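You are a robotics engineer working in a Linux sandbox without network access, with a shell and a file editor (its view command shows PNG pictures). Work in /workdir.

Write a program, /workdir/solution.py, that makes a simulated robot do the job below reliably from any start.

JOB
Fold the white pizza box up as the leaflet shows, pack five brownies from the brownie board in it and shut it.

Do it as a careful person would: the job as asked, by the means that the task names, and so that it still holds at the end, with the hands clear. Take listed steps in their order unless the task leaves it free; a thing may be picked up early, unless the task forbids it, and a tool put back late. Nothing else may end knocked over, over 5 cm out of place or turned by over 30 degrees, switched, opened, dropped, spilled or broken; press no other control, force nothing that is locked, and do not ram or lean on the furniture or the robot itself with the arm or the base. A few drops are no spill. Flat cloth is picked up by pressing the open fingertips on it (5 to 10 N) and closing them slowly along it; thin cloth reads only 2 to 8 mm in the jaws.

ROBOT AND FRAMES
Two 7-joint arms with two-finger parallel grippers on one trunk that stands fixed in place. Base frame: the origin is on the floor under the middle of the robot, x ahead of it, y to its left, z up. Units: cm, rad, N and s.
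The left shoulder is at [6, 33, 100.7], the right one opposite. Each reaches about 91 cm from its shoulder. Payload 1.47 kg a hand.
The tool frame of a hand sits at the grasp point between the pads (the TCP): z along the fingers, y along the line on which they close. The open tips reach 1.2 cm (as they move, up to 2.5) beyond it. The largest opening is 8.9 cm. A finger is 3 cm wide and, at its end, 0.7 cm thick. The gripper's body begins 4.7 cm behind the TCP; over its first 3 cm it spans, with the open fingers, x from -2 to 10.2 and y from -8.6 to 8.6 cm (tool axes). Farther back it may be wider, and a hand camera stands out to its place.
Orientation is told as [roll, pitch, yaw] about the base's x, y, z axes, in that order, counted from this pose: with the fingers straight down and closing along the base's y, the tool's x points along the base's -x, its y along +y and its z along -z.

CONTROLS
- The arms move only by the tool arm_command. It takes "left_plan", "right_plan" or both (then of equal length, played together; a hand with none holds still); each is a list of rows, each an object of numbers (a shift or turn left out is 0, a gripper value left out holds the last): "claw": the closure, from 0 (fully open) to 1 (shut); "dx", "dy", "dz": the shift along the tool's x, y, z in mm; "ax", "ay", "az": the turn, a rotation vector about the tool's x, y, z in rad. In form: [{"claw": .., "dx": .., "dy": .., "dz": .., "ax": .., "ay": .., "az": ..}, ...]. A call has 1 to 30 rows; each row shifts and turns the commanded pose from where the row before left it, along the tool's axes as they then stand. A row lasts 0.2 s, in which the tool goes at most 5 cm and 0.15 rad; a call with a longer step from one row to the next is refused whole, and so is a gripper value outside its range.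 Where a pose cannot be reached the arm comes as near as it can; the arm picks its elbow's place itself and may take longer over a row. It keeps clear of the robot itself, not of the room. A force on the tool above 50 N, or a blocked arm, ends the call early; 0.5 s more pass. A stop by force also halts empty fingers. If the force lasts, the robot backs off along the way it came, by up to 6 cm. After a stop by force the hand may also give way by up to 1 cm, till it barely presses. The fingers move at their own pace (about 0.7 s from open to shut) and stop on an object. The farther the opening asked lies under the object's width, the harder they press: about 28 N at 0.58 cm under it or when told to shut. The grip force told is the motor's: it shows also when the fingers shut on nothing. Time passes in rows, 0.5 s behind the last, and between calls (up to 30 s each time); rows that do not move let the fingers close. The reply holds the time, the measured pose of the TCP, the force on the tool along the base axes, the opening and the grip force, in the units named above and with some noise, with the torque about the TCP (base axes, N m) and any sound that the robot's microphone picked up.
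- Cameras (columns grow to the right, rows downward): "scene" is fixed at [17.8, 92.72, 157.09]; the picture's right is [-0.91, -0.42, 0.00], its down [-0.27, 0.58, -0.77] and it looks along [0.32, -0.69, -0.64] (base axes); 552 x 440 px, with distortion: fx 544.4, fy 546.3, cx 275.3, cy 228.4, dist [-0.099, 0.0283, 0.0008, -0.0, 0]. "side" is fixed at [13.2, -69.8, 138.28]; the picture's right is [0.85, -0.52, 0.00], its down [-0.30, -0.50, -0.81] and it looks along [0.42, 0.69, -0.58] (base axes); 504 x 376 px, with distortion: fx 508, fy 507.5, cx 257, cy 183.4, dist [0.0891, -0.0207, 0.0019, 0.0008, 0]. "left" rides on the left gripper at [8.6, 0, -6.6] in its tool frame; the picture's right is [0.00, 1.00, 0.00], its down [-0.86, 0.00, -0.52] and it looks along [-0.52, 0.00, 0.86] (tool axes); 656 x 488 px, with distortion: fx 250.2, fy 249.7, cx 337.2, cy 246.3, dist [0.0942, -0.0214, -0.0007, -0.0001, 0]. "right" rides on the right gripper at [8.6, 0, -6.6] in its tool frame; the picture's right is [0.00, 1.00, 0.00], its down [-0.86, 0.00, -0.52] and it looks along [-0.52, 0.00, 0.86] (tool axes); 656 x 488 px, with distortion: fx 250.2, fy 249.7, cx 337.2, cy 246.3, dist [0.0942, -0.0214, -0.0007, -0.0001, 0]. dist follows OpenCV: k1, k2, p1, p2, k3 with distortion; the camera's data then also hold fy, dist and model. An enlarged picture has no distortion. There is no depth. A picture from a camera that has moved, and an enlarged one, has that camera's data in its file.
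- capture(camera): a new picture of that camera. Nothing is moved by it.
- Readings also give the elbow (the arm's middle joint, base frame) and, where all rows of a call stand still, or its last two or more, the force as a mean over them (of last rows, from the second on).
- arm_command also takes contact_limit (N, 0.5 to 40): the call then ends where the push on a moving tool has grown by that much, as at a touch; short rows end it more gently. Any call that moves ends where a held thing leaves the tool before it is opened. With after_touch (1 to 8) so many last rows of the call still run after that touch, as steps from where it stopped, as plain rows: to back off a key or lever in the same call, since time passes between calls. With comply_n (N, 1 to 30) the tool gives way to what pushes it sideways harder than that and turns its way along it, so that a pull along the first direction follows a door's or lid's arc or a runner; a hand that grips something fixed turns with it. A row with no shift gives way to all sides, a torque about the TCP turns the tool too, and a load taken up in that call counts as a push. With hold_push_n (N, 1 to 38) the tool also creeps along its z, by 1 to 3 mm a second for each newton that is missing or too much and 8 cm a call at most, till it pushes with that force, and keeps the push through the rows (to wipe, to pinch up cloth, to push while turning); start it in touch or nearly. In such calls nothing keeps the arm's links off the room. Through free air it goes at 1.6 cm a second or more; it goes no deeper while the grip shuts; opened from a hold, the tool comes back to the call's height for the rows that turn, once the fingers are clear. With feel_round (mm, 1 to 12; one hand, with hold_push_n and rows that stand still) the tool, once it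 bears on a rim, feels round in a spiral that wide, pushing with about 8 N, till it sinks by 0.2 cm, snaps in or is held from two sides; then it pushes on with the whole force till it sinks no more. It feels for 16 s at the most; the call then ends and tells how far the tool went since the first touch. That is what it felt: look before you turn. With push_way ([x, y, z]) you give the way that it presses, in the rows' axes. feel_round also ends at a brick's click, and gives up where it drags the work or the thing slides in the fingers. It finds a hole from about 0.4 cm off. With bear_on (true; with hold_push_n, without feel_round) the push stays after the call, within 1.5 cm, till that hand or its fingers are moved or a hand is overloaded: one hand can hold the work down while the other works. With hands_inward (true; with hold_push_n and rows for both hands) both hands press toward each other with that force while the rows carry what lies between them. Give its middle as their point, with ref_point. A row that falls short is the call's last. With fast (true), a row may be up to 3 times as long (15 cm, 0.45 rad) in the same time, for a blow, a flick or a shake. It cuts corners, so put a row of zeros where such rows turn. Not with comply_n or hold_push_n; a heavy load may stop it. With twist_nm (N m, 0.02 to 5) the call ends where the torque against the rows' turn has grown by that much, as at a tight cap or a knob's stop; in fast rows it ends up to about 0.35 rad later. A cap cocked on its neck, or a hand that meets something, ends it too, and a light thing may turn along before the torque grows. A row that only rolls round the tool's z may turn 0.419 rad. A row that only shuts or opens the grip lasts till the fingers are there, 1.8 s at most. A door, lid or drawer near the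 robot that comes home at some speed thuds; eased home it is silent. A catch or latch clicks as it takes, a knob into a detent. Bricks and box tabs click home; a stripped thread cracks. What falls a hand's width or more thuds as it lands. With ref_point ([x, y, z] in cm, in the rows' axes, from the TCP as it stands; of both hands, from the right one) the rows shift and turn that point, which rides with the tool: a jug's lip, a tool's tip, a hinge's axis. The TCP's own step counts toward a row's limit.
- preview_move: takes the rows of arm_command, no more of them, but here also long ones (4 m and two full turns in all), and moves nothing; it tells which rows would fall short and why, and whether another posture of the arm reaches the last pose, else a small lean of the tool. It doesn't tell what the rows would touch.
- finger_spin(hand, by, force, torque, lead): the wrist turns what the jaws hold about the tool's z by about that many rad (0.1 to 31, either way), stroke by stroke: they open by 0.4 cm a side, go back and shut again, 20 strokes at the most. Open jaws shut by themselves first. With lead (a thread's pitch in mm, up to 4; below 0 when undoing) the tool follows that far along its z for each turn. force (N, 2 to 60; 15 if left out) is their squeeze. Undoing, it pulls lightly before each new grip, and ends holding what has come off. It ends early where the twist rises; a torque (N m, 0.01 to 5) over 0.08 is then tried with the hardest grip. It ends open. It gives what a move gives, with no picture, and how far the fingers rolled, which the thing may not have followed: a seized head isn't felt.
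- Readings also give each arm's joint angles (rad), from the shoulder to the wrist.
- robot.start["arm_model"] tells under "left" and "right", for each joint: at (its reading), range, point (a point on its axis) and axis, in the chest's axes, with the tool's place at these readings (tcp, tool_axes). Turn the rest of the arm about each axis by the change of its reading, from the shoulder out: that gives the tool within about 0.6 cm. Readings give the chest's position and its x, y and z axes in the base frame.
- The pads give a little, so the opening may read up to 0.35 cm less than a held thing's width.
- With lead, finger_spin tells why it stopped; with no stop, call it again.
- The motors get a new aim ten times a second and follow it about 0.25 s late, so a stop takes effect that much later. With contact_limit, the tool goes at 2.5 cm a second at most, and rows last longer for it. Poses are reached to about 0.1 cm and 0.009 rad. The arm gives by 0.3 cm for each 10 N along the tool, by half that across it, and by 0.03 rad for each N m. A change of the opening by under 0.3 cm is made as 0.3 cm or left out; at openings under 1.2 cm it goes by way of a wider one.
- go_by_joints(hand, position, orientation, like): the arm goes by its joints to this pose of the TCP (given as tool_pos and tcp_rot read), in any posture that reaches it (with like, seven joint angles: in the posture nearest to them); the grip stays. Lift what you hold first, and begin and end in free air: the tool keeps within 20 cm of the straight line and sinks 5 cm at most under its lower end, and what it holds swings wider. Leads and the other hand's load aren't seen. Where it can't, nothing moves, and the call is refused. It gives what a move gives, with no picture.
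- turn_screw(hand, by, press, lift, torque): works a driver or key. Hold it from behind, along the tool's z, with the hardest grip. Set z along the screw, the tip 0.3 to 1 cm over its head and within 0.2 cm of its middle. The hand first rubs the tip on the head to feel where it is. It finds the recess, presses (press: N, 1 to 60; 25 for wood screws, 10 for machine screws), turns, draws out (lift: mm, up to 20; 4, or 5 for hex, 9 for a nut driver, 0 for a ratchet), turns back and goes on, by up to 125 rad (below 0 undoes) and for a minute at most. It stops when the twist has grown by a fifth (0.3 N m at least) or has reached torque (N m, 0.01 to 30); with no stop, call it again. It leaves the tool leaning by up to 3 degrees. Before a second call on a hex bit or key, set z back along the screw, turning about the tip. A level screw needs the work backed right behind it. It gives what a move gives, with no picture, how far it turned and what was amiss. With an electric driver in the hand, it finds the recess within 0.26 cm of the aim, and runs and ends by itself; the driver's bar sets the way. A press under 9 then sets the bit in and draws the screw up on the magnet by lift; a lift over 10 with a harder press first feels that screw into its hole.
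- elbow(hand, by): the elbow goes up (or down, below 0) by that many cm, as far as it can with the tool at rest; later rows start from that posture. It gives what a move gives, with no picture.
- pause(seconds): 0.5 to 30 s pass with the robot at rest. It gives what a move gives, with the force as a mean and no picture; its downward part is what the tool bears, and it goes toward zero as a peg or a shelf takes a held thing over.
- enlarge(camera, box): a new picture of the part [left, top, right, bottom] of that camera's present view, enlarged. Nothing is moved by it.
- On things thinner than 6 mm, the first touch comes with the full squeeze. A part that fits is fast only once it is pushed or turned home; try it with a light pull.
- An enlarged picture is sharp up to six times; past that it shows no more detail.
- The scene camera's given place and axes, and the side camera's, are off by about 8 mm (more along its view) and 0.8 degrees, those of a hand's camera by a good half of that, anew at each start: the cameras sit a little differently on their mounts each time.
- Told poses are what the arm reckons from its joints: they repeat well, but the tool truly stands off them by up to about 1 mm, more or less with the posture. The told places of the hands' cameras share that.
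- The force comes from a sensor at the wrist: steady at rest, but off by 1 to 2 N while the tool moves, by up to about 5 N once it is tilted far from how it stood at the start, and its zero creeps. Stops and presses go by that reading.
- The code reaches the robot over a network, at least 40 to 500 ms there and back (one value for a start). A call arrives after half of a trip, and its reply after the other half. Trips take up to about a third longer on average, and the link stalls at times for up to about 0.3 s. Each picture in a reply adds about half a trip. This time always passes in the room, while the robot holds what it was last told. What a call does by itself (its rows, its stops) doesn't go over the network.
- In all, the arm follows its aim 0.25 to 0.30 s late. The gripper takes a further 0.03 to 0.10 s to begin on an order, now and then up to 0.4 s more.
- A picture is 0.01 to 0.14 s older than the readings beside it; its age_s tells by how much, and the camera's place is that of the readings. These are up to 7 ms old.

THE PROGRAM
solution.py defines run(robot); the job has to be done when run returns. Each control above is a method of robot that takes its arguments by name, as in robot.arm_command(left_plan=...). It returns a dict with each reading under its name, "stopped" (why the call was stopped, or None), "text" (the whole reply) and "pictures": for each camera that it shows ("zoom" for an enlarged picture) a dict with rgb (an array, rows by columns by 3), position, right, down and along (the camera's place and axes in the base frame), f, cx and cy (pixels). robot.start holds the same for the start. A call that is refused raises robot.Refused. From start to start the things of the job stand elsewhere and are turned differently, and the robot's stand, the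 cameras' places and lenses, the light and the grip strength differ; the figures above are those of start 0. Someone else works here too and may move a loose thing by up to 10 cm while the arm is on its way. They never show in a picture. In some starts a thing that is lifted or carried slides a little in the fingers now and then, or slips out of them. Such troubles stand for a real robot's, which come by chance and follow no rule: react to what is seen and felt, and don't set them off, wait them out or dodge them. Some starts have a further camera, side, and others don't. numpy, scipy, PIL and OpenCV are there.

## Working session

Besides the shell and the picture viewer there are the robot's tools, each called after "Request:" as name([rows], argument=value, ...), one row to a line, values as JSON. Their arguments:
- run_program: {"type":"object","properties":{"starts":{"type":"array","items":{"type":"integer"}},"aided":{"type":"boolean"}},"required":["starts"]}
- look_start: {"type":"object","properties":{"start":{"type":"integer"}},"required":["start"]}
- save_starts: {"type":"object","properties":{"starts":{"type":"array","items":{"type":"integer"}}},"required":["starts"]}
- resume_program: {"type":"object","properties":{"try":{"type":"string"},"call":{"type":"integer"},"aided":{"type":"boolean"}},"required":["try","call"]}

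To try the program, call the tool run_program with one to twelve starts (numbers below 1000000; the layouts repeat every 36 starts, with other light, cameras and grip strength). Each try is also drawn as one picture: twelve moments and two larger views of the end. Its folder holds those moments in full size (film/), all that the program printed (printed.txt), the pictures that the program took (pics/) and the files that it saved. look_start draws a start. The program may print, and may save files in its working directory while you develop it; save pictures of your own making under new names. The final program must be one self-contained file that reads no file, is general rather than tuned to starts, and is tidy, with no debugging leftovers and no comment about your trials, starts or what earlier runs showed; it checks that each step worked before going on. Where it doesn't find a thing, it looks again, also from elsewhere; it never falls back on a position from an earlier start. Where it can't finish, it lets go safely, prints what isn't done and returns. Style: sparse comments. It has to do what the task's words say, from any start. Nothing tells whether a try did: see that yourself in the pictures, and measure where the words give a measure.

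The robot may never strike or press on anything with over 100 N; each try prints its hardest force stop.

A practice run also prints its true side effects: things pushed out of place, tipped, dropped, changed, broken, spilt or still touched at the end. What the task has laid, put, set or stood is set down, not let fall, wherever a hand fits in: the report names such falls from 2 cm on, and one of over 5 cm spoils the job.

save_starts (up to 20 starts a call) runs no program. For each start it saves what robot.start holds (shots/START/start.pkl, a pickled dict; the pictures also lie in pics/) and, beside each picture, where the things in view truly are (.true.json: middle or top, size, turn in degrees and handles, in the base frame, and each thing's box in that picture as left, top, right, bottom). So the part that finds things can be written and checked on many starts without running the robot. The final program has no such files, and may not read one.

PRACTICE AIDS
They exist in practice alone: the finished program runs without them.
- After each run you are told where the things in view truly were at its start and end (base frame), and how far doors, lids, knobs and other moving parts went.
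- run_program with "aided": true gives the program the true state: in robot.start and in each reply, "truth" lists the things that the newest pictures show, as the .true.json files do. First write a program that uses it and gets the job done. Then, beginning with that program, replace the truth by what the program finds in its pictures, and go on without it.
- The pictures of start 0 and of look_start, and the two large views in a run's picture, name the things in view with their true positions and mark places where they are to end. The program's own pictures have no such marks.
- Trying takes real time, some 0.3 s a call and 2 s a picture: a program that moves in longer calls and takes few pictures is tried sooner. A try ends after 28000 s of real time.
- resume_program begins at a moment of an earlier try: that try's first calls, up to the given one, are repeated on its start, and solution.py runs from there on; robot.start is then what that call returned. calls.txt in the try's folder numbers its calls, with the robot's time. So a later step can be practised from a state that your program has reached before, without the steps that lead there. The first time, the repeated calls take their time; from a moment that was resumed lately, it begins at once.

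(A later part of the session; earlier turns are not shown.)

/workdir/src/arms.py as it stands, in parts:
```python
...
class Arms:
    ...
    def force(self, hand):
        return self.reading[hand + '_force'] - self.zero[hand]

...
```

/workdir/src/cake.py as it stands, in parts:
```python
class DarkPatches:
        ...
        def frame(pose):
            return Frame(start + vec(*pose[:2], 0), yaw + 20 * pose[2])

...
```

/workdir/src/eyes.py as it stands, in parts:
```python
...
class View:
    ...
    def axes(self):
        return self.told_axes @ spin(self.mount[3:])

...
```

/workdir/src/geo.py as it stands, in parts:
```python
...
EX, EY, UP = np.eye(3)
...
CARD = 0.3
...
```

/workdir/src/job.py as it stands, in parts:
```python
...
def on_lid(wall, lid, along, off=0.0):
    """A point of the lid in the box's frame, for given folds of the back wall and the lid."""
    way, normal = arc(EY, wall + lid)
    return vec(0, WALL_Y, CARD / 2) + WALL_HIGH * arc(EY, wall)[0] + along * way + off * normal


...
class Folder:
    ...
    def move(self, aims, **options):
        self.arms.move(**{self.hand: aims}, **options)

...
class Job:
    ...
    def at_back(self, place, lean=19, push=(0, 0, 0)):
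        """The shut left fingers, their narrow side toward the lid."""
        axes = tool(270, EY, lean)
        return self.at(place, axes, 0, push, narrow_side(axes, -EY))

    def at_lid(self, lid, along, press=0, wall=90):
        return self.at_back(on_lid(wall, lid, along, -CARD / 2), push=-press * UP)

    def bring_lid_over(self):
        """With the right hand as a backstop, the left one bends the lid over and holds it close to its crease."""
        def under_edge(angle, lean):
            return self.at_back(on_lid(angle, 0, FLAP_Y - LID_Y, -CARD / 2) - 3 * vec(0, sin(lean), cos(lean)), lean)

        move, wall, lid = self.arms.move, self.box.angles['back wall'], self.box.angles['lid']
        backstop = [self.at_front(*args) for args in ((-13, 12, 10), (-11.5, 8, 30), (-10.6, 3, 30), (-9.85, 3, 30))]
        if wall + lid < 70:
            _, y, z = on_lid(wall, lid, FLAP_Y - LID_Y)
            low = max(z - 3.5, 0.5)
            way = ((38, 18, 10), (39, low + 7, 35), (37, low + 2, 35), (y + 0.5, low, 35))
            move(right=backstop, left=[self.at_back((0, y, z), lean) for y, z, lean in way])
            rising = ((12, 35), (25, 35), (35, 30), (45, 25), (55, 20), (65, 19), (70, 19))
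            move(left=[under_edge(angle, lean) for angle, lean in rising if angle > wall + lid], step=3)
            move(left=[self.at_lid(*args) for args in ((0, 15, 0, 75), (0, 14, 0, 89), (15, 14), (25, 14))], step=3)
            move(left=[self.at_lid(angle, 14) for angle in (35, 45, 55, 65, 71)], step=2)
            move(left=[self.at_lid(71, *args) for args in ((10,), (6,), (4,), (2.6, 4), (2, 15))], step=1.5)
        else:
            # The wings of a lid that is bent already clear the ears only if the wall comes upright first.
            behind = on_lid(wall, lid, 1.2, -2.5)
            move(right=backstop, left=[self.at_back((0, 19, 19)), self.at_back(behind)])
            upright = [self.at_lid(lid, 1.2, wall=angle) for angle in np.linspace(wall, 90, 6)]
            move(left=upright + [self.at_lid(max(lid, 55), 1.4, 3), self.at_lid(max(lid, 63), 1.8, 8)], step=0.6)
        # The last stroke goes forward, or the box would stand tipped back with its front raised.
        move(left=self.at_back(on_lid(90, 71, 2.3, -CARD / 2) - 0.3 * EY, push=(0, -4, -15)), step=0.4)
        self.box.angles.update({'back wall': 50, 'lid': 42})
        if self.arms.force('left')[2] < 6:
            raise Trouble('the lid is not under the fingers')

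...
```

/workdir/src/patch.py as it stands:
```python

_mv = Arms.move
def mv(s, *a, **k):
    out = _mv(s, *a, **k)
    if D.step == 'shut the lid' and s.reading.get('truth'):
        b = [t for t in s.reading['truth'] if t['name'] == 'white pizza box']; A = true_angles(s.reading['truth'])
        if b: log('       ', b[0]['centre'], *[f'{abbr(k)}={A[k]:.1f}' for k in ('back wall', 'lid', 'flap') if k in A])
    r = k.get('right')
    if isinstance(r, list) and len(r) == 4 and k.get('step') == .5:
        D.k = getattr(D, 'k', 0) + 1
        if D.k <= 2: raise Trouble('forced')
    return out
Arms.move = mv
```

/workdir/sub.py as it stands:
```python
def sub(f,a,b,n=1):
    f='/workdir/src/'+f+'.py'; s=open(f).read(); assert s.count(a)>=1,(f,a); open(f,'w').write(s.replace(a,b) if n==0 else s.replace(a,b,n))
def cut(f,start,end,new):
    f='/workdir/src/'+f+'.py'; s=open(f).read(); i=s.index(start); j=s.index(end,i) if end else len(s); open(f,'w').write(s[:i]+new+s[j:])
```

```bash
cd /workdir && sed -n 545,740p src/job.py; cat src/arms.py
```

```text
        """The right camera's view of a place; the wrist stays well out and tilts to it."""
        lean, below = np.clip(1.5 * (x - 60), -16, 24), Frame((56, y, self.box.frame.origin[2]))
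        self.arms.move(right=below.aim((27 * sin(lean), 0, 20), tool(180, -EX, lean), 0))
        self.arms.straighten('right')
        return self.view('right')

    def in_box(self, brownie, margin=0):
        return np.abs(self.box.frame.local(brownie.origin)[:2]).max() < SIDE_X - 1.5 + margin

    def on_table(self, brownie):
        return self.table.inset(brownie.origin) > 1.5 and not self.in_box(brownie, 2)

    def packed(self, expected):
        """The brownies that lie in the box."""
        views = []
        for spot in ((3, -2, 0), (-3, 4, 0), (8, -7, 0)):
            views.append(self.look_down(*self.box.frame.world(spot)[:2]))
            if len(views) == 1 and not self.box.follow(views):
                self.look((180, 180))
                continue
            found = [b for b in find_brownies(views, self.box.frame.origin + CARD * UP, 11) if self.in_box(b)]
            if len(found) >= expected:
                break
        return found

    def loose(self, wanted, empty=()):
        """The brownies that lie outside the box; empty: places where a close look showed none."""
        origin, views = self.box.frame.origin, []
        edge = origin[0] - self.table.inset(origin)
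        for ahead, y in ((30, -28), (14, -28), (20, -12), (40, -22), (20, -37), (8, -20), (20, 2)):
            views.append(self.look_down(edge + ahead, y))
            found = [b for b in find_brownies(views, vec(edge + 25, -22, origin[2] + BOARD), 38)
                     if self.on_table(b) and all(apart(b, place) > 2 for place in empty)]
            if len(found) >= wanted:
                break
        return found

    def free_slot(self, packed):
        """A place in the box with room for a brownie and the fingers."""
        for slot in [*SLOTS, *block((6.2, -6.2, 4, -4, 2, -2, 0), (5, -4, 0.5), [0])[:, :2]]:
            place = Frame(self.box.frame.world((*slot, CARD)), self.box.frame.yaw)
            if all((np.abs(place.local(b.origin)[:2]) - half_across(b, place) > (2.2, 3.4)).any() for b in packed):
                return place
        raise GiveUp('there is no room for another brownie')

    @staticmethod
    def over(frame, lean, height, width=None):
        """Fingers square to a frame and leant about their closing line, their lowest corners at a height."""
        return frame.aim((0.3 * sin(lean), 0, height + PAD * sin(lean)), tool(180, -EX, lean), width)

    def least_lean(self, frame):
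        leans = (lean for lean in range(0, 50, 4) if self.arms.stretch('right', self.over(frame, lean, 6)) < 0.965)
        return next(leans, 50)

    def finger_room(self, frame, lean, others):
        """How far fingers that are open round a brownie stay from the other ones and from the box."""
        def fingers(*ys):
            return frame.world(block((-PAD - 1.5 * sin(lean), 0, PAD), ys, [0]))

        knuckle = 5.9 - self.box.frame.local(frame.origin)[2]
        return min(distance(self.box.frame, fingers(-knuckle, knuckle)) - 10, 9,
                   *[distance(b, fingers(-4.2, -3, 3, 4.2)) - 2 for b in others])

    def grasp(self, brownie, others):
        """The frame and the lean with which to take a brownie: crosswise if only that leaves the fingers room."""
        frames = [Frame(brownie.origin, (brownie.yaw + 45) % 90 - 45 + quarter) for quarter in (0, 90, -90)]
        grasps = [(frame, self.least_lean(frame)) for frame in frames]
        roomy = [(frame, lean) for frame, lean in grasps if lean < 45 and self.finger_room(frame, lean, others) > 0.2]
        # From over the box, the camera would not see past its wall.
        return min(roomy, key=lambda grasp: self.in_box(Frame(grasp[0].world(8.6 * EX)), 2), default=grasps[0])

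    def look_closely(self, brownie):
        """The loose brownies that the right camera shows from close above one, the nearest first."""
        near = find_brownies([self.view('right')], vec(*brownie.origin[:2], self.box.frame.origin[2]), 14, (BOARD, 0))
        return sorted(filter(self.on_table, near), key=lambda b: apart(b, brownie))

    def nudge(self, frame, lean, goal):
        """Slide a brownie with a light touch on its top."""
        self.arms.move(right=[self.over(frame, lean, 9, 0), self.over(frame, lean, 2.7)], trim=True)
        self.arms.move(right=self.over(frame, lean, 1.4), step=0.15, touch=2.5)
        press = self.arms.here('right')._replace(push=-3.5 * UP)
        self.arms.move(right=[press, press._replace(place=press.place + goal.origin - frame.origin)], step=0.4)
        self.rise('right')

    def make_room(self, frame, lean, others):
        """Slide a brownie to where the fingers get round it; returns that place."""
        for shift in sorted(block(np.arange(-4.5, 1.1, 0.5), np.arange(-3, 3.1, 0.5), [0]), key=np.linalg.norm):
            goal = Frame(frame.world(shift), frame.yaw)
            clear = all(apart(goal, b) > min(apart(frame, b), 5.5) for b in others)
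            if clear and self.finger_room(goal, lean, others) > 0.6:
                self.nudge(frame, lean, goal)
                return goal
        raise Trouble('the brownie is hemmed in')

    def clear_walls(self, packed):
        """Slide a brownie that lies in the way of the lid's wings or flap inward. True if there was one."""
        box = self.box.frame
        for brownie in packed:
            half, (x, y, z) = half_across(brownie, box), box.local(brownie.origin)
            inward = vec(np.clip(x, half - 7.8, 7.8 - half), max(y, half - 6.6), z)
            if np.linalg.norm(inward - (x, y, z)) > 0.5:
                self.nudge(Frame(brownie.origin, box.yaw), 0, Frame(box.world(inward), box.yaw))
                return True
        return False

    def holds_brownie(self):
        """The squeeze is hardly above the reading's noise, so a low reading is taken again."""
        readings = [self.arms.grip('right')]
        while readings[0] < 1 and len(readings) < 4:
            self.arms.wait(0.5)
            readings.append(self.arms.grip('right'))
        return np.mean(readings) > 0.55

    def close_round(self, frame, lean):
        """Lower the fingers and grip gently; returns the grasp's frame, or None if they land on more than the board."""
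        if self.arms.move(right=[self.over(frame, lean, z) for z in (2.3, 0.35)], step=0.4, touch=4):
            height = self.arms.where('right', (0, 0, tip_reach(6)))[2] - PAD * sin(lean)
            if height > self.box.frame.origin[2] + BOARD + 0.15:
                return None
            frame = Frame((*frame.origin[:2], height - 0.15), frame.yaw)
        self.arms.move(right=self.over(frame, lean, 0.35, 3.55), rest=4)
        return frame

    def take(self, brownie, others):
        """Come down with two close looks and grip. Returns the frame and the lean of the grasp."""
        for _ in range(5):
            frame, lean = self.grasp(brownie, others)
            self.arms.move(right=self.over(frame, lean, 11, 6))
            for height, slack in ((6, 2), (2.7, 0.7)):
                self.arms.move(right=self.over(frame, lean, height), trim=True)
                near = self.look_closely(brownie)
                if not near:
                    return None
                brownie, others = near[0], near[1:] + [b for b in others if all(apart(b, seen) > 3 for seen in near)]
                if apart(brownie, frame) > slack:
                    break
                frame = Frame(brownie.origin, frame.yaw + (brownie.yaw - frame.yaw + 45) % 90 - 45)
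                if self.finger_room(frame, lean, others) < 0:
                    if self.finger_room(*self.grasp(brownie, others), others) < 0.2:
                        brownie = self.make_room(frame, lean, others)
                    break
            else:
                if grasp := self.close_round(frame, lean):
                    return grasp, lean
                others += [Frame(frame.world(side * 5 * EY), frame.yaw) for side in (-1, 1)]
            self.rise('right')
        raise Trouble('the fingers do not get round the brownie')

    def carry(self, source, lean, target):
        clear = WALL_HIGH + 1.4
        gate = Frame(self.box.frame.world((self.box.frame.local(target.origin)[0], -12.5, CARD)), target.yaw)
        for aim in (self.over(source, lean, 1.5), self.over(source, lean, clear + target.origin[2] - source.origin[2]),
                    self.over(gate, lean, clear), self.over(target, lean, clear), self.over(target, lean, 2.6)):
            self.arms.move(right=aim, step=3)
            if not self.holds_brownie():
                raise Trouble('the brownie is not in the fingers')
        self.arms.move(right=self.over(target, lean, 0.4), step=0.5, touch=4)
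        if target.local(self.arms.where('right'))[2] > 1.5 + PAD * sin(lean):
            back = ((target, clear), (source, clear), (source, 0.4))
            self.arms.move(right=[self.over(frame, lean, height) for frame, height in back], step=3)
            raise Trouble('something is in the way of the brownie')
        self.arms.move(right=self.arms.here('right', width=4.9), rest=2)
        self.arms.move(right=self.over(target, lean, 9))

    def pack(self):
        """The farthest brownie goes first and to the far side, where the hand has room to lean."""
        carried, empty = 0, []
        for _ in range(14):
            packed = self.packed(carried)
            if self.clear_walls(packed):
                packed = self.packed(carried)
            missing = max(len(SLOTS) - len(packed), 0)
            loose = self.loose(missing, empty) if missing else []
            if not loose:
                if len(packed) >= len(SLOTS):
                    return
                if not empty:
                    break
                empty.clear()
                continue
            (*others, brownie), slot = sorted(loose, key=lambda b: b.origin[0]), self.free_slot(packed)
            try:
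                if grasp := self.take(brownie, others):
                    self.carry(*grasp, slot)
                    carried += 1
                else:
                    empty.append(brownie)
                    self.rise('right')
            except Trouble as trouble:
                print(f'pack a brownie: {trouble}')
                self.let_go()
        raise GiveUp('could not pack five brownies')

    # Shutting

    def at_front(self, y, z, lean, press=0):


def to_state(place, axes):
    """A pose as six numbers: the place, the tilt about x and y, and the yaw."""
    side = np.cross(-UP, axes[:, 2])
    tilt = side / max(np.linalg.norm(side), 1e-9) * np.arccos(np.clip(-axes[2, 2], -1, 1))
    level = spin(-tilt) @ axes @ FINGERS_DOWN
    return vec(*place, *tilt[:2], (np.arctan2(level[1, 0], level[0, 0]) + np.pi / 4) % (2 * np.pi) - np.pi / 4)


def state_axes(state):
    return spin(vec(*state[3:5], 0)) @ spin(state[5] * UP) @ FINGERS_DOWN


def row_between(start, end):
    axes = state_axes(start)
    shift = 10 * (end[:3] - start[:3]) @ axes
    twist = Rotation.from_matrix(axes.T @ state_axes(end)).as_rotvec()
    return dict(zip(('dx', 'dy', 'dz', 'ax', 'ay', 'az'), map(float, np.r_[shift.round(4), twist.round(6)])))


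class Arms:
    """Takes the hands through aims, allowing for how the arms give under a push."""
    JOINT_GIVE = vec(0.68, 0.56, 1.64, 1.5, 2.1, 1.5, 2.8) * 1e-3
    MOST_GIVE = 2.9

    def __init__(self, robot):
        self.robot, self.reading, self.model = robot, robot.start, robot.start['arm_model']
        self.shoulder = {h: np.add(self.model[h]['point'][0], robot.start['chest position']) for h in HANDS}
        self.bias = {h: np.zeros(3) for h in HANDS}
        self.zero = {h: np.zeros(3) for h in HANDS}
        self.state = {h: self.measured(h) for h in HANDS}
        self.clicked = False
        self.bearing_ways = {}

    def pose(self, hand):
        axes = Rotation.from_euler('xyz', self.reading[hand + '_tcp_rot']).as_matrix() @ FINGERS_DOWN
        return np.array(self.reading[hand + '_tool_pos'], float), axes

    def where(self, hand, point=TIP):
        place, axes = self.pose(hand)
        return place + axes @ point

    def force(self, hand):
        return self.reading[hand + '_force'] - self.zero[hand]

    def width(self, hand):
        return self.reading[hand + '_width']

    def grip(self, hand):
        return self.reading[hand + '_grip_force']

    def bearing(self, hand, place):
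        return np.arctan2(*(place - self.shoulder[hand])[1::-1])

    def measured(self, hand):
        """The present state, its yaw counted within the last joint's one turn."""
        state = to_state(*self.pose(hand))
        roll = self.reading[hand + '_joint angles'][6] * (1 if hand == 'left' else -1)
        state[5] += 2 * np.pi * np.round((self.bearing(hand, state[:3]) + np.pi + roll - state[5]) / (2 * np.pi))
        return state

    def straighten(self, hand):
        """Close to its shoulder an arm's posture wanders till the elbow swings out; set it upright again."""
        angles, sign = self.reading[hand + '_joint angles'], 1 if hand == 'right' else -1
        state = self.measured(hand)
        bearing = self.bearing(hand, state[:3])
        if abs(angles[0] - sign * bearing) > 0.6:
            like = [sign * bearing, 0.2, 0, angles[3], 0, angles[5], sign * (bearing + np.pi - state[5])]
            try:
                self.reading = self.robot.go_by_joints(hand=hand, like=list(map(float, like)),
                                                       position=self.reading[hand + '_tool_pos'],
                                                       orientation=self.reading[hand + '_tcp_rot'])
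            except self.robot.Refused:
                return
            self.state[hand] = self.measured(hand)

    def stretch(self, hand, aim):
        """The part of its full length that the arm needs for an aim."""
        points = np.array(self.model[hand]['point'])
        full = np.linalg.norm(points[3] - points[0]) + np.linalg.norm(points[4] - points[3])
        wrist = (self.model[hand]['tcp'] - points[4]) @ np.array(self.model[hand]['tool_axes']).T
        way = (aim.place - self.shoulder[hand]) @ aim.axes - aim.point
        return np.hypot(np.linalg.norm(way[:2]) - np.linalg.norm(wrist[:2]), way[2] - abs(wrist[2])) / full

    def nearer(self, hand, aim, most=0.95):
        """The aim, drawn back toward the shoulder till it is within reach."""
        while self.stretch(hand, aim) > most:
            aim = aim._replace(place=aim.place + unit((self.shoulder[hand] - aim.place) * (1, 1, 0)))
        return aim

    def jacobian(self, hand):
        model, axes, shift, joints = self.model[hand], np.eye(3), np.zeros(3), []
        for axis, point, then, now in zip(model['axis'], model['point'], model['at'],
                                          self.reading[hand + '_joint angles']):
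            axis, point = axes @ unit(np.array(axis)), axes @ point + shift
            joints.append((axis, point))
            rotation = spin(axis * (now - then))
            axes, shift = rotation @ axes, rotation @ (shift - point) + point
        tcp = axes @ model['tcp'] + shift
        return np.array([np.r_[np.cross(axis, tcp - point) / 100, axis] for axis, point in joints]).T

    def give(self, hand, aim):
        """Shift and turn by which the arm yields to an aim's push."""
        along = aim.axes[:, 2] * (aim.axes[:, 2] @ aim.push)
        moment, jacobian = np.cross(aim.axes @ aim.point / 100, aim.push), self.jacobian(hand)
        give = jacobian @ (self.JOINT_GIVE * (np.r_[aim.push, moment] @ jacobian))
        return np.r_[100 * give[:3] + 0.034 * along + 0.0125 * (aim.push - along), give[3:] + 0.019 * moment]

    def goal(self, hand, aim):
        give = self.give(hand, aim)
        give /= max(1, np.linalg.norm(give[:3]) / self.MOST_GIVE)
        state = to_state(aim.place - aim.axes @ aim.point + give[:3] + self.bias[hand], spin(give[3:]) @ aim.axes)
        state[5] = np.clip(state[5], *(self.bearing(hand, state[:3]) + np.radians([9, 351])))
        return state

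    def bear_on(self, hand, aim):
        """Press with an aim's full push, also while the other hand works."""
        self.move(step=0.7, **{hand: [aim._replace(push=0 * aim.push), aim._replace(push=0.6 * aim.push)]})
        give = self.give(hand, aim)[:3]
        way = self.bearing_ways[hand] = unit(give)
        push = aim.push * min(1, self.MOST_GIVE / np.linalg.norm(give))
        self.reading = self.robot.arm_command(
            **{hand + '_plan': [{'dz': 0.0}] * 8}, bear_on=True, hold_push_n=float((push - self.zero[hand]) @ way),
            push_way=list(map(float, way @ state_axes(self.state[hand]))))
        if self.reading['stopped']:
            raise Trouble(self.reading['stopped'].split(';')[0])

    def ease_off(self):
        """End what bear_on began."""
        while self.bearing_ways:
            hand, way = self.bearing_ways.popitem()
            row = row_between(self.state[hand], self.state[hand] - np.r_[1.8 * way, 0, 0, 0])
            self.reading = self.robot.arm_command(**{hand + '_plan': [row] * 3 + [{'dz': 0.0}]})
            self.state[hand] = self.measured(hand) + np.r_[self.bias[hand], 0, 0, 0]

    def move(self, step=4.5, rest=0, touch=None, trim=False, **plans):
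        """Play each hand's aims, leg by leg together. True if it ended at a touch.

        With trim, the hands that end without a push take their place error and force zero there."""
        plans = {h: plan if isinstance(plan, list) else [plan] for h, plan in plans.items()}
        legs = [{h: plan[min(k, len(plan) - 1)] for h, plan in plans.items()}
                for k in range(max(map(len, plans.values())))]
        legs = [{h: (self.goal(h, aim), aim.width) for h, aim in leg.items()} for leg in legs]
        others = {h: (self.state[h], None) for h in HANDS if h not in plans}
        for _ in range(6):
            why, done = self.play(legs, step, rest + trim, touch)
            if why in (None, 'touch'):
                break
            if why != 'interrupted':
                raise Trouble(why)
            legs = [{**others, **leg} for leg in legs[done:]]
        else:
            raise Trouble('a place could not be reached')
        for hand, plan in plans.items():
            if trim and not why and not plan[-1].push.any():
                self.bias[hand] = np.clip(self.state[hand][:3] - self.pose(hand)[0], -0.5, 0.5)
                self.zero[hand] = np.array(self.reading[hand + '_force'])
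        return why == 'touch'

    def play(self, legs, step, rest, touch):
        """Returns why the rows ended early, if they did, and how many legs were done."""
        path, rows, owner = {h: [self.state[h]] for h in legs[0]}, {h: [] for h in legs[0]}, []
        for index, leg in enumerate(legs):
            gaps = np.reshape([goal - path[h][-1] for h, (goal, _) in leg.items()], (-1, 2, 3))
            count = max(int(np.ceil((np.linalg.norm(gaps, axis=2) / (step, 0.136)).max())), 1)
            extra = rest if index == len(legs) - 1 else 0
            owner += [index] * (count + extra)
            for hand, (goal, width) in leg.items():
                states = list(np.linspace(path[hand][-1], goal, count + 1)) + [goal] * extra
                added = [row_between(a, b) for a, b in zip(states, states[1:])]
                if width is not None:
                    added[0]['claw'] = float(np.clip(1 - width / FULL_OPEN, 0, 1))
                path[hand] += states[1:]
                rows[hand] += added
        limit = {'contact_limit': touch} if touch else {}
        for first in range(0, len(owner), 30):
            last = min(first + 30, len(owner))
            self.reading = self.robot.arm_command(**{h + '_plan': r[first:last] for h, r in rows.items()}, **limit)
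            stopped, text = self.reading['stopped'], self.reading['text']
            self.clicked |= bool(re.search(r'heard:.*click', text))
            short = re.search(r'out of reach.*', text)
            if not stopped and not short:
                self.state.update({hand: states[last] for hand, states in path.items()})
                continue
            for hand, states in path.items():
                self.state[hand] = self.passed(hand, states[first:last + 1])
            if stopped and "row's line" in stopped:
                return 'touch', 0
            for hand in HANDS:
                if stopped or f'{hand} hand out of reach' in text:
                    self.state[hand] = self.measured(hand)
            row = re.search(r'row (\d+)', stopped or short[0])
            done = owner[min(first + (int(row[1]) if row else 1), last) - 1]
            if not stopped:
                return 'interrupted', min(done + 1, len(legs) - 1)
            return 'interrupted' if 'left the tool' in stopped else stopped.split(';')[0], done
        return None, len(legs)

    def passed(self, hand, states):
        """The state on a path that lies nearest to where the hand is."""
        fine = np.concatenate([np.linspace(a, b, 100) for a, b in zip(states, states[1:])])
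        off = fine - self.measured(hand) - np.r_[self.bias[hand], 0, 0, 0]
        return fine[np.linalg.norm(off, axis=1).argmin()]

    def here(self, hand, shift=(0, 0, 0), width=None):
        """An aim near the present pose, without a push."""
        return Aim(self.where(hand) + shift, self.pose(hand)[1], width, np.zeros(3), TIP)

    def wait(self, seconds):
        self.reading = self.robot.pause(seconds=seconds)
```

```bash
cd /workdir && ls runs | tail -8; cat T; grep -n "" runs/087*/printed.txt | cut -c1-220 | sed -n 1,140p
```

```text
081_start110
081_start112
082_start108
083_start108
084_start108
085_start108
086_start108
087_start108
#!/bin/bash
# ./T run start step: the log of one step
awk -v s="$3" '/^== /{p=($2==s)} p' /workdir/runs/$1_start$2/log.txt | cut -c1-${4:-190}
1:shut the lid: forced
2:shut the lid: forced
3:shut the lid: the lid is caught
4:Stopped: could not shut the lid. Not done: shut the lid
```

```bash
cd /workdir && cut -c1-200 runs/087*/log.txt | sed -n 1,200p
```

```text
== 15 shut the lid call 358 robot 617s real 0s
[359] 622 l(0.01 33.74 2.78) F(-1 0 0) w0.00 r(0.06 -10.94 1.99) F(0 -1 -0) w5.98 ffe=90 fW=94 flap=48 fw=90 iw=97 nfe=90 nW=94 wt=82  El[17,38,128,-0.4,0.2,0.1] Er[17,-30,128,0.2,0.2,0.2]
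        [44.2, 0.8, 74.1] lid=-1.2 flap=48.0
[360] 625 l(0.13 18.31 18.72) F(-0 1 -0) w0.00 lid=10  El[4,31,130,-0.2,-0.2,0.3]
        [44.3, 0.8, 74.2] lid=9.9 flap=47.9
[361] 627 l(0.05 5.29 17.46) F(-0 1 0) w0.00 lid=24 
        [44.2, 0.8, 74.2] lid=24.1 flap=47.9
[362] 630 l(0.06 -2.10 9.38) F(-0 1 1) w0.00 lid=71  El[16,30,128,0.0,0.2,0.6]
        [44.2, 0.8, 74.1] lid=70.9 flap=47.9
[363] 632 l(0.15 9.23 5.66) F(0 -4 22) w0.00 bw=86 fbe=89 nbe=89 
        [44.2, 0.8, 74.2] bw=85.7 flap=47.3
[364] 634 l(0.15 8.80 5.63) F(1 4 18) w0.00 bw=90 
        [44.2, 0.8, 74.1] bw=90.5 flap=47.3
[365] 635 r(-0.01 -13.96 6.89) F(0 0 -0) w5.98 |l F(1 4 18)  
        [44.2, 0.8, 74.1] bw=90.5 lid=72.2 flap=47.3
[366] 638 r(-0.06 -9.89 5.88) F(0 -3 -2) w5.98 |l F(-1 5 20) flap=96 
        [44.2, 0.8, 74.1] bw=90.5 flap=95.8
PRINT shut the lid: forced
[367] 639 l(0.14 9.09 5.70) F(-2 2 5) w0.00 r(-0.10 -9.90 5.90) F(1 -2 -0) w7.53 g0.6 bw=87 flap=92 
        [44.2, 0.8, 74.1] bw=87.3 flap=92.1
[368] 641 l(0.21 9.09 13.93) F(-1 0 0) w0.00 r(-0.22 -9.90 13.99) F(0 -0 -1) w7.49 bw=65 flap=51 lid=50  El[8,30,130,-0.2,-0.1,0.6] Er[9,-31,130,0.3,-0.1,0.2]
        [44.2, 0.9, 74.1] bw=64.9 lid=49.6 flap=51.3
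[369] 644 l(3.16 17.00 16.93) F(-0 0 0) w0.00 r(2.85 -15.00 17.05) F(0 0 -0) w0.00 bw=50 lid=41 
        [44.2, 0.9, 74.1] bw=50.0 lid=41.4 flap=51.2
  LOOK True 195/280 13.5s at [44.22  0.98 73.97] -0.3 true ([44.2, 0.9, 74.1], 0.0) bw=52 fbe=90 ffe=90 fs=89 fW=94 flap=45!51 fw=87 iw=85!97 lid=38 nbe=89 nfe=90 ns=90 nW=94 wt=95!82
[372] 662 l(0.07 16.66 4.81) F(-0 0 0) w0.00 r(-0.01 -10.92 1.95) F(0 -1 -1) w5.98   Er[17,-29,128,0.3,0.2,0.1]
        [44.2, 1.0, 74.1] bw=48.1 lid=40.1
[373] 666 l(0.03 9.62 5.38) F(1 4 4) w0.00 bw=90 lid=71  El[14,31,129,-0.2,0.1,0.6]
        [44.2, 0.9, 74.1] bw=90.5 lid=70.8 flap=51.1
[374] 668 l(0.08 8.93 5.44) F(-1 12 16) w0.00 |r F(-1 -7 -0) fbe=103 nbe=103 
        [44.2, 0.6, 74.1] bw=91.0 lid=72.0 flap=51.0
[375] 669 r(-0.02 -13.94 6.84) F(0 0 -0) w5.98 |l F(-0 4 14) fbe=106 nbe=106 
        [44.1, 0.2, 74.1] bw=91.1 lid=71.4 flap=51.0
[376] 672 r(-0.04 -9.76 5.84) F(0 -3 -1) w5.98 |l F(-2 6 16) fbe=100 flap=109 lid=68 nbe=101 
        [44.1, 0.2, 74.1] bw=90.9 lid=68.2 flap=109.3
PRINT shut the lid: forced
[377] 673 l(0.09 8.52 5.56) F(-4 3 6) w0.00 r(-0.07 -9.67 5.89) F(1 -2 -0) w7.53 fbe=92 nbe=92 
        [44.2, 0.2, 74.1] bw=90.5 lid=67.6 flap=109.5
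[378] 674 l(0.18 8.46 13.84) F(-0 0 -0) w0.00 r(-0.18 -9.59 13.94) F(0 -0 -1) w7.49 bw=64 fbe=89 flap=59 lid=49  El[8,31,130,-0.2,-0.1,0.6] Er[9,-31,130,0.4,-0.1,0.1]
        [44.2, 0.2, 74.1] bw=64.4 lid=49.2 flap=58.9
[379] 677 l(3.14 16.96 16.87) F(-0 0 0) w0.00 r(2.86 -14.92 17.00) F(0 0 -0) w0.00 bw=50 lid=41 
        [44.2, 0.2, 74.1] bw=49.5 lid=40.6 flap=58.8
  LOOK True 183/275 13.0s at [44.22  0.34 73.97] -0.3 true ([44.2, 0.2, 74.1], 0.0) bw=52 fbe=91 ffe=91 fs=89 fW=94 flap=46!59 fw=85!90 iw=84!97 lid=37!41 nbe=90 nfe=90 ns=90 nW=95 wt=95!82
[382] 695 l(0.11 16.61 4.79) F(-1 0 0) w0.00 r(-0.05 -10.85 2.00) F(0 -1 -0) w6.05 nbe=89  Er[16,-29,128,0.4,0.2,0.0]
        [44.2, 0.4, 74.1] bw=48.9 lid=40.2
[383] 699 l(0.04 9.61 5.37) F(-1 6 5) w0.00 bw=90 lid=70  El[15,31,129,-0.2,0.1,0.6]
        [44.2, 0.3, 74.1] bw=90.5 lid=70.4 flap=58.7
[384] 700 l(0.12 8.98 5.37) F(-1 14 14) w0.00 |r F(-0 -8 0) fbe=108 nbe=108 
        [44.3, -0.1, 74.1] bw=91.2 lid=72.2 flap=58.7
[385] 702 r(-0.07 -13.96 6.82) F(0 0 -0) w5.98 |l F(-0 5 12)  
        [44.2, -0.6, 74.1] bw=91.1 lid=71.5 flap=58.7
[386] 704 r(-0.06 -9.74 5.93) F(1 -2 -1) w5.98 |l F(-1 6 14) fbe=102 flap=115 nbe=102 
        [44.2, -0.7, 74.1] bw=90.9 lid=69.6 flap=114.8
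[387] 706 r(-0.14 -9.72 5.09) F(-1 -3 10) w6.09 g2.9 |l F(0 5 12) fbe=99 nbe=99 
        [44.2, -0.7, 74.1] bw=90.8 lid=71.7 flap=115.1
[388] 708 l(0.09 -0.41 8.84) F(-1 2 2) w0.00 |r F(-1 -3 10) flap=111 
        [44.2, -0.7, 74.1] bw=90.1 lid=69.2 flap=111.0
[389] 709 l(0.11 -0.60 8.30) F(-2 2 4) w0.00 |r F(-1 -3 10) flap=115 lid=72 
        [44.2, -0.7, 74.1] bw=90.2 lid=72.5 flap=114.8
[390] 710 l(0.11 -0.64 8.14) F(-5 6 14) w0.00 |r F(-1 -4 10)  
        [44.2, -0.7, 74.1] bw=90.1 lid=73.4 flap=115.3
[391] 711 l(0.12 -0.67 8.05) F(-11 11 25) w0.00 |r F(-1 -4 9) lid=74 
        [44.2, -0.7, 74.1] bw=89.7 lid=74.5 flap=115.0
PRINT shut the lid: the lid is caught
[392] 712 l(0.23 -0.79 7.98) F(-1 2 2) w0.00 r(-0.25 -9.70 5.00) F(0 -2 -1) w7.59 lid=77 
        [44.2, -0.6, 74.1] bw=88.7 lid=76.6 flap=114.2
[393] 713 l(0.37 -0.92 13.88) F(-1 1 0) w0.00 r(-0.36 -9.62 14.02) F(0 0 -0) w7.59 fs=89 flap=67 lid=60  Er[9,-32,130,0.5,-0.1,-0.0]
        [44.2, -0.6, 74.1] lid=60.5 flap=67.2
[394] 716 l(3.16 16.90 16.92) F(-1 0 0) w0.00 r(2.94 -14.92 16.97) F(0 0 -0) w0.00 bw=50 lid=43 
        [44.2, -0.6, 74.1] bw=50.2 lid=42.9 flap=67.0
  LOOK True 189/260 11.7s at [44.27 -0.49 73.97] -0.9 true ([44.2, -0.6, 74.1], -1.0) bw=53 fbe=90 ffe=91 fs=89 fW=94 flap=46!67 fw=100!90 iw=84!97 lid=39!43 nbe=89 nfe=90 ns=90 nW=94 wt=94!82
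PRINT Stopped: could not shut the lid. Not done: shut the lid
[397] 730 l(3.02 17.63 16.82) F(-1 0 0) w0.00 r(2.92 -14.06 16.96) F(0 0 -0) w0.00  
        [44.2, -0.6, 74.1] bw=50.2 lid=42.9 flap=67.0
[398] 731 l(3.19 17.45 17.27) F(-1 0 0) w0.00 r(2.77 -14.02 17.47) F(1 0 -0) w0.00  
        [44.2, -0.6, 74.1] bw=50.2 lid=42.9 flap=67.0
== end call 398 robot 731s real 221s
```

```bash
cd /workdir && cat > /tmp/e.py <<'EOF'
import sys; sys.path.insert(0,'/workdir')
from sub import *
sub('job',"""            move(left=[self.at_lid(71, *args) for args in ((10,), (6,), (4,), (2.6, 4), (2, 15))], step=1.5)
        else:""","""            move(left=[self.at_lid(71, *args) for args in ((10,), (6,), (4,), (2.6, 4), (2, 15))], step=1.5)
            first = 2.3
        else:""")
sub('job',"""        # The last stroke goes forward, or the box would stand tipped back with its front raised.
        move(left=self.at_back(on_lid(90, 71, 2.3, -CARD / 2) - 0.3 * EY, push=(0, -4, -15)), step=0.4)
""","""            first = 1.6
        # The last strokes go forward, or the box would stand tipped back with its front raised.
        for ahead in (0, 0.2, 0.4, 0.6):
            place = on_lid(90, 71, first, -CARD / 2) - ahead * EY
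            move(left=self.at_back(place, push=(0, -2, -15)), step=0.4, rest=1)
            if self.arms.force('left') @ self.box.frame.axes[:, 1] > 2.5:
                break
""")
EOF
python3 /tmp/e.py && sed -i 's/if D.k <= 2: raise/if D.k <= 1: raise/' src/patch.py && ./M from=081_start108:15
```

```text
resume 081_start108 call 358
Tue Dec 29 12:20:30 2026
```

Request:
resume_program(try="081_start108", call=358, aided=true)

```text
start 108: the program ran to its end; ended at 691 s after 33 calls; force stops 0; side effects: none; picture: runs/088_start108/film.png
truly, at the start (base frame, cm): white pizza box middle [52.9, -4.7, 74.2], turned -4.0 degrees; brownie middle [63.2, -29.9, 76.1], turned 69.0 degrees; white pizza box inside top [53.0, -4.6, 74.3], turned -4.0 degrees; brownie middle [52.3, -32.7, 76.1], turned 60.0 degrees; brownie middle [46.3, -25.8, 76.2], turned 64.0 degrees; brownie middle [59.9, -36.5, 76.0], turned 62.0 degrees; brownie middle [55.5, -26.2, 76.2], turned 67.0 degrees; brownie board middle [53.9, -29.4, 74.7], turned 64.0 degrees; white pizza box left side middle [41.3, -3.9, 74.2], turned to -0.0 degrees (shut 90.0, open 0.0); white pizza box left back ear middle [42.2, 8.2, 74.1], turned to 0.0 degrees (shut 90.0, open 0.0); white pizza box back wall middle [53.8, 7.4, 74.1], turned to 0.0 degrees (shut 90.0, open 0.0); white pizza box inner wall middle [51.6, -22.7, 74.1], turned to -0.0 degrees (shut 90.0, open 0.0); white pizza box left front ear middle [40.4, -16.1, 74.2], turned to -0.0 degrees (shut 90.0, open 0.0); white pizza box front wall middle [52.0, -16.9, 74.2], turned to 0.0 degrees (shut 90.0, open 0.0); white pizza box right side middle [64.6, -5.6, 74.2], turned to 0.0 degrees (shut 90.0, open 0.0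); white pizza box wall top middle [51.8, -19.8, 74.2], turned to -0.0 degrees (shut 90.0, open 0.0)
truly, at the end (base frame, cm): white pizza box middle [44.3, 0.5, 74.1], turned 0.0 degrees; brownie middle [49.1, 4.4, 75.2], turned 90.0 degrees; white pizza box inside top [44.3, 0.7, 74.3], turned 0.0 degrees; brownie middle [49.1, -2.4, 75.2], turned 90.0 degrees; brownie middle [44.2, 1.0, 75.2], turned 90.0 degrees; brownie middle [39.1, 4.4, 75.2], turned 89.0 degrees; brownie middle [39.1, -2.4, 75.2], turned 90.0 degrees; white pizza box wall top middle [44.2, -8.8, 79.3], turned to 82.5 degrees (shut 90.0, open 0.0); white pizza box front wall middle [44.2, -9.2, 76.7], turned to 89.5 degrees (shut 90.0, open 0.0); white pizza box inner wall middle [44.2, -8.5, 76.8], turned to 96.8 degrees (shut 90.0, open 0.0); white pizza box right front ear middle [50.5, -8.9, 76.7], turned to 89.6 degrees (shut 90.0, open 0.0); white pizza box lid flap middle [44.2, -8.1, 76.5], turned to 87.4 degrees (shut 90.0, open 0.0); white pizza box back wall middle [44.3, 10.2, 76.7], turned to 89.5 degrees (shut 90.0, open 0.0); white pizza box right back ear middle [50.7, 9.8, 76.7], turned to 89.6 degrees (shut 90.0, open 0.0); white pizza box left back ear middle [38.0, 9.9, 76.7], turned to 89.6 degrees (shut 90.0, open 0.0); white pizza box lid middle [44.3, 1.1, 78.9], turned to 92.6 degrees (shut 90.0, open 0.0)
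truly, parts that move: white pizza box left side turns from 90 (shut) to 0 (open) degrees: -0 at the start, -0 to 89.5 on the way, 89.5 at the end; white pizza box left back ear turns from 90 (shut) to 0 (open) degrees: 0 at the start, 0 to 90.9 on the way, 89.6 at the end; white pizza box back wall turns from 90 (shut) to 0 (open) degrees: 0 at the start, 0 to 90.5 on the way, 89.5 at the end; white pizza box inner wall turns from 90 (shut) to 0 (open) degrees: -0 at the start, -0 to 97 on the way, 96.8 at the end; white pizza box left front ear turns from 90 (shut) to 0 (open) degrees: -0 at the start, -0 to 89.6 on the way, 89.6 at the end; white pizza box front wall turns from 90 (shut) to 0 (open) degrees: 0 at the start, 0 to 89.5 on the way, 89.5 at the end; white pizza box right side turns from 90 (shut) to 0 (open) degrees: 0 at the start, 0 to 89.5 on the way, 89.5 at the end; white pizza box wall top turns from 90 (shut) to 0 (open) degrees: -0 at the start, -0 to 82.5 on the way, 82.5 at the end
shut the lid: forced
The box is folded, holds five brownies and is shut.
```

```bash
cd /workdir && cut -c1-170 runs/088*/log.txt | sed -n 8,200p; rm src/patch.py; ./M from=081_start108:15
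```

```text
[362] 630 l(0.08 -2.20 9.49) F(-0 0 1) w0.00 lid=70  El[16,30,128,-0.0,0.2,0.7]
        [44.3, 0.8, 74.1] lid=70.5 flap=47.9
[363] 633 l(0.22 9.14 5.71) F(-1 -4 23) w0.00 bw=86 fbe=89 nbe=89 
        [44.3, 0.8, 74.3] bw=85.8 flap=47.2
[364] 634 l(0.21 8.91 5.66) F(2 1 18) w0.00 bw=88 
        [44.3, 0.8, 74.1] bw=88.0 flap=47.2
[365] 635 l(0.20 8.73 5.63) F(1 1 17) w0.00 bw=90 
        [44.3, 0.8, 74.1] bw=90.1 flap=47.2
[366] 636 l(0.20 8.70 5.63) F(1 3 18) w0.00  
        [44.3, 0.8, 74.1] bw=90.5 flap=47.2
[367] 638 r(-0.04 -14.01 6.85) F(0 -0 -1) w5.98 |l F(1 3 17)  
        [44.3, 0.8, 74.1] bw=90.5 lid=72.0 flap=47.2
[368] 640 r(-0.05 -9.87 5.81) F(0 -3 -3) w5.98 |l F(-1 5 20) flap=97 
        [44.3, 0.8, 74.1] bw=90.5 flap=96.6
PRINT shut the lid: forced
[369] 642 l(0.22 8.85 5.75) F(-3 2 6) w0.00 r(-0.12 -9.90 5.87) F(1 -2 -1) w7.49 flap=94 
        [44.3, 0.8, 74.1] bw=88.8 lid=70.5 flap=94.4
[370] 644 l(0.37 8.78 13.87) F(-0 0 0) w0.00 r(-0.18 -9.90 14.03) F(0 -0 -1) w7.49 bw=65 flap=52 lid=51  El[9,30,130,-0.2,-0.1,0.6] Er[9,-31,130,0.3,-0.1,0.2]
        [44.3, 0.7, 74.1] bw=64.8 lid=50.7 flap=52.0
[371] 646 l(3.19 16.91 16.95) F(-0 0 0) w0.00 r(2.92 -14.98 17.04) F(0 0 -0) w0.00 bw=50 lid=42 
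        [44.3, 0.7, 74.1] bw=49.5 lid=41.5 flap=51.9
  LOOK True 199/284 11.4s at [44.28  0.86 73.97] -0.3 true ([44.3, 0.7, 74.1], 0.0) bw=52 fbe=90 ffe=90 fs=89 fW=94 flap=45!52 fw=86!90 iw=84!97 lid=38!42 nbe=89 nfe=90 n
[374] 663 l(0.13 16.61 4.84) F(-1 0 0) w0.00 r(-0.03 -10.92 1.91) F(1 -1 -0) w5.98 g0.6   Er[17,-29,128,0.3,0.2,0.1]
        [44.2, 0.9, 74.1] bw=48.4 lid=40.7
[375] 666 l(0.01 9.51 5.43) F(1 4 4) w0.00 bw=90 lid=70 
        [44.2, 0.8, 74.1] bw=90.5 lid=70.1 flap=51.9
[376] 668 l(0.01 9.48 5.35) F(-2 6 19) w0.00 lid=72  El[14,31,129,-0.2,0.1,0.6]
        [44.2, 0.8, 74.1] bw=90.5 lid=72.1 flap=51.9
[377] 669 r(-0.09 -13.96 6.80) F(1 -0 -0) w5.98 |l F(-2 5 18)  
        [44.2, 0.8, 74.1] bw=90.5 lid=72.2 flap=51.9
[378] 672 r(-0.06 -9.74 5.90) F(1 -3 -1) w5.98 |l F(-2 6 19) flap=101 lid=70 
        [44.2, 0.8, 74.1] bw=90.5 lid=69.5 flap=101.2
[379] 674 r(-0.16 -9.78 4.98) F(-1 -3 6) w6.05 g0.9 |l F(-2 5 18) lid=72 
        [44.2, 0.8, 74.1] bw=90.5 lid=72.3 flap=101.7
[380] 676 l(0.10 -0.35 8.80) F(-1 2 2) w0.00 |r F(-1 -1 8)  
        [44.2, 0.5, 74.1] bw=90.3 lid=70.4 flap=102.9
[381] 676 l(0.13 -0.50 8.41) F(-3 3 5) w0.00 |r F(-1 -2 8) flap=106 
        [44.2, 0.5, 74.1] bw=90.5 lid=72.6 flap=105.8
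[382] 677 l(0.12 -0.68 7.70) F(-2 2 5) w0.00 |r F(-1 -1 8) fs=89 flap=109 lid=77 
        [44.2, 0.5, 74.1] lid=77.4 flap=109.1
[383] 678 l(0.14 -0.75 7.43) F(-4 5 11) w0.00 |r F(-1 -2 8)  
        [44.2, 0.5, 74.1] lid=79.0 flap=110.6
[384] 679 l(0.13 -0.78 7.37) F(-9 10 23) w0.00 |r F(-1 -2 8) lid=79 
        [44.2, 0.5, 74.1] lid=79.4 flap=110.5
[385] 680 r(-0.08 -16.36 12.37) F(0 -0 -0) w5.98 flap=92 lid=88 ns=89  Er[8,-32,130,0.3,-0.1,0.0]
        [44.3, 0.5, 74.1] bw=89.4 lid=87.7 flap=91.6
[386] 682 l(0.19 -1.09 5.50) F(-6 2 23) w0.00 flap=89 lid=92 
        [44.3, 0.5, 74.1] bw=90.5 lid=91.6 flap=88.6
[388] 688 l(0.33 -1.21 11.88) F(-1 0 0) w0.00  
        [44.3, 0.5, 74.1] lid=92.6 flap=87.4
[389] 691 l(3.23 16.97 16.92) F(-1 1 -0) w0.00 r(2.90 -15.03 16.95) F(1 -0 -0) w0.00  
        [44.3, 0.5, 74.1] bw=89.5 lid=92.6 flap=87.4
  LOOK True 211/295 12.4s at [44.32  0.39 73.97] -0.3 true ([44.3, 0.5, 74.1], 0.0) bw=87 fbe=90 ffe=89 fs=90 fW=94 flap=88 fw=78!90 iw=84!97 lid=95 nbe=89 nfe=90 ns=98 n
PRINT The box is folded, holds five brownies and is shut.
== end call 391 robot 691s real 175s
resume 081_start108 call 358
Tue Dec 29 12:24:27 2026
```

Request:
resume_program(try="081_start108", call=358, aided=true)

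```text
start 108: the program ran to its end; ended at 660 s after 23 calls; force stops 0; side effects: none; picture: runs/089_start108/film.png
truly, at the start (base frame, cm): white pizza box middle [52.9, -4.7, 74.2], turned -4.0 degrees; brownie middle [63.2, -29.9, 76.1], turned 69.0 degrees; white pizza box inside top [53.0, -4.6, 74.3], turned -4.0 degrees; brownie middle [52.3, -32.7, 76.1], turned 60.0 degrees; brownie middle [46.3, -25.8, 76.2], turned 64.0 degrees; brownie middle [59.9, -36.5, 76.0], turned 62.0 degrees; brownie middle [55.5, -26.2, 76.2], turned 67.0 degrees; brownie board middle [53.9, -29.4, 74.7], turned 64.0 degrees; white pizza box left side middle [41.3, -3.9, 74.2], turned to -0.0 degrees (shut 90.0, open 0.0); white pizza box left back ear middle [42.2, 8.2, 74.1], turned to 0.0 degrees (shut 90.0, open 0.0); white pizza box back wall middle [53.8, 7.4, 74.1], turned to 0.0 degrees (shut 90.0, open 0.0); white pizza box inner wall middle [51.6, -22.7, 74.1], turned to -0.0 degrees (shut 90.0, open 0.0); white pizza box left front ear middle [40.4, -16.1, 74.2], turned to -0.0 degrees (shut 90.0, open 0.0); white pizza box front wall middle [52.0, -16.9, 74.2], turned to 0.0 degrees (shut 90.0, open 0.0); white pizza box right side middle [64.6, -5.6, 74.2], turned to 0.0 degrees (shut 90.0, open 0.0); white pizza box wall top middle [51.8, -19.8, 74.2], turned to -0.0 degrees (shut 90.0, open 0.0)
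truly, at the end (base frame, cm): white pizza box middle [44.3, 0.7, 74.1], turned -1.0 degrees; brownie middle [49.1, 4.5, 75.2], turned 90.0 degrees; white pizza box inside top [44.3, 0.9, 74.3], turned -1.0 degrees; brownie middle [49.1, -2.3, 75.2], turned 90.0 degrees; brownie middle [44.2, 1.1, 75.2], turned 89.0 degrees; brownie middle [39.1, 4.6, 75.2], turned 89.0 degrees; brownie middle [39.1, -2.2, 75.2], turned 89.0 degrees; white pizza box wall top middle [44.2, -8.7, 79.3], turned to 82.4 degrees (shut 90.0, open 0.0); white pizza box front wall middle [44.2, -9.0, 76.7], turned to 89.5 degrees (shut 90.0, open 0.0); white pizza box inner wall middle [44.2, -8.3, 76.8], turned to 96.7 degrees (shut 90.0, open 0.0); white pizza box right front ear middle [50.4, -8.7, 76.7], turned to 89.6 degrees (shut 90.0, open 0.0); white pizza box lid flap middle [44.2, -7.9, 76.5], turned to 88.2 degrees (shut 90.0, open 0.0); white pizza box back wall middle [44.4, 10.3, 76.7], turned to 90.0 degrees (shut 90.0, open 0.0); white pizza box right back ear middle [50.7, 10.0, 76.7], turned to 89.6 degrees (shut 90.0, open 0.0); white pizza box left back ear middle [38.0, 10.1, 76.7], turned to 89.6 degrees (shut 90.0, open 0.0); white pizza box lid middle [44.3, 1.2, 78.9], turned to 92.1 degrees (shut 90.0, open 0.0)
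truly, parts that move: white pizza box left side turns from 90 (shut) to 0 (open) degrees: -0 at the start, -0 to 89.4 on the way, 89.4 at the end; white pizza box left back ear turns from 90 (shut) to 0 (open) degrees: 0 at the start, 0 to 90.9 on the way, 89.6 at the end; white pizza box back wall turns from 90 (shut) to 0 (open) degrees: 0 at the start, 0 to 90.5 on the way, 90 at the end; white pizza box inner wall turns from 90 (shut) to 0 (open) degrees: -0 at the start, -0 to 97 on the way, 96.7 at the end; white pizza box left front ear turns from 90 (shut) to 0 (open) degrees: -0 at the start, -0 to 89.6 on the way, 89.6 at the end; white pizza box front wall turns from 90 (shut) to 0 (open) degrees: 0 at the start, 0 to 89.6 on the way, 89.5 at the end; white pizza box right side turns from 90 (shut) to 0 (open) degrees: 0 at the start, 0 to 89.4 on the way, 89.4 at the end; white pizza box wall top turns from 90 (shut) to 0 (open) degrees: -0 at the start, -0 to 82.4 on the way, 82.4 at the end
The box is folded, holds five brownies and is shut.
```

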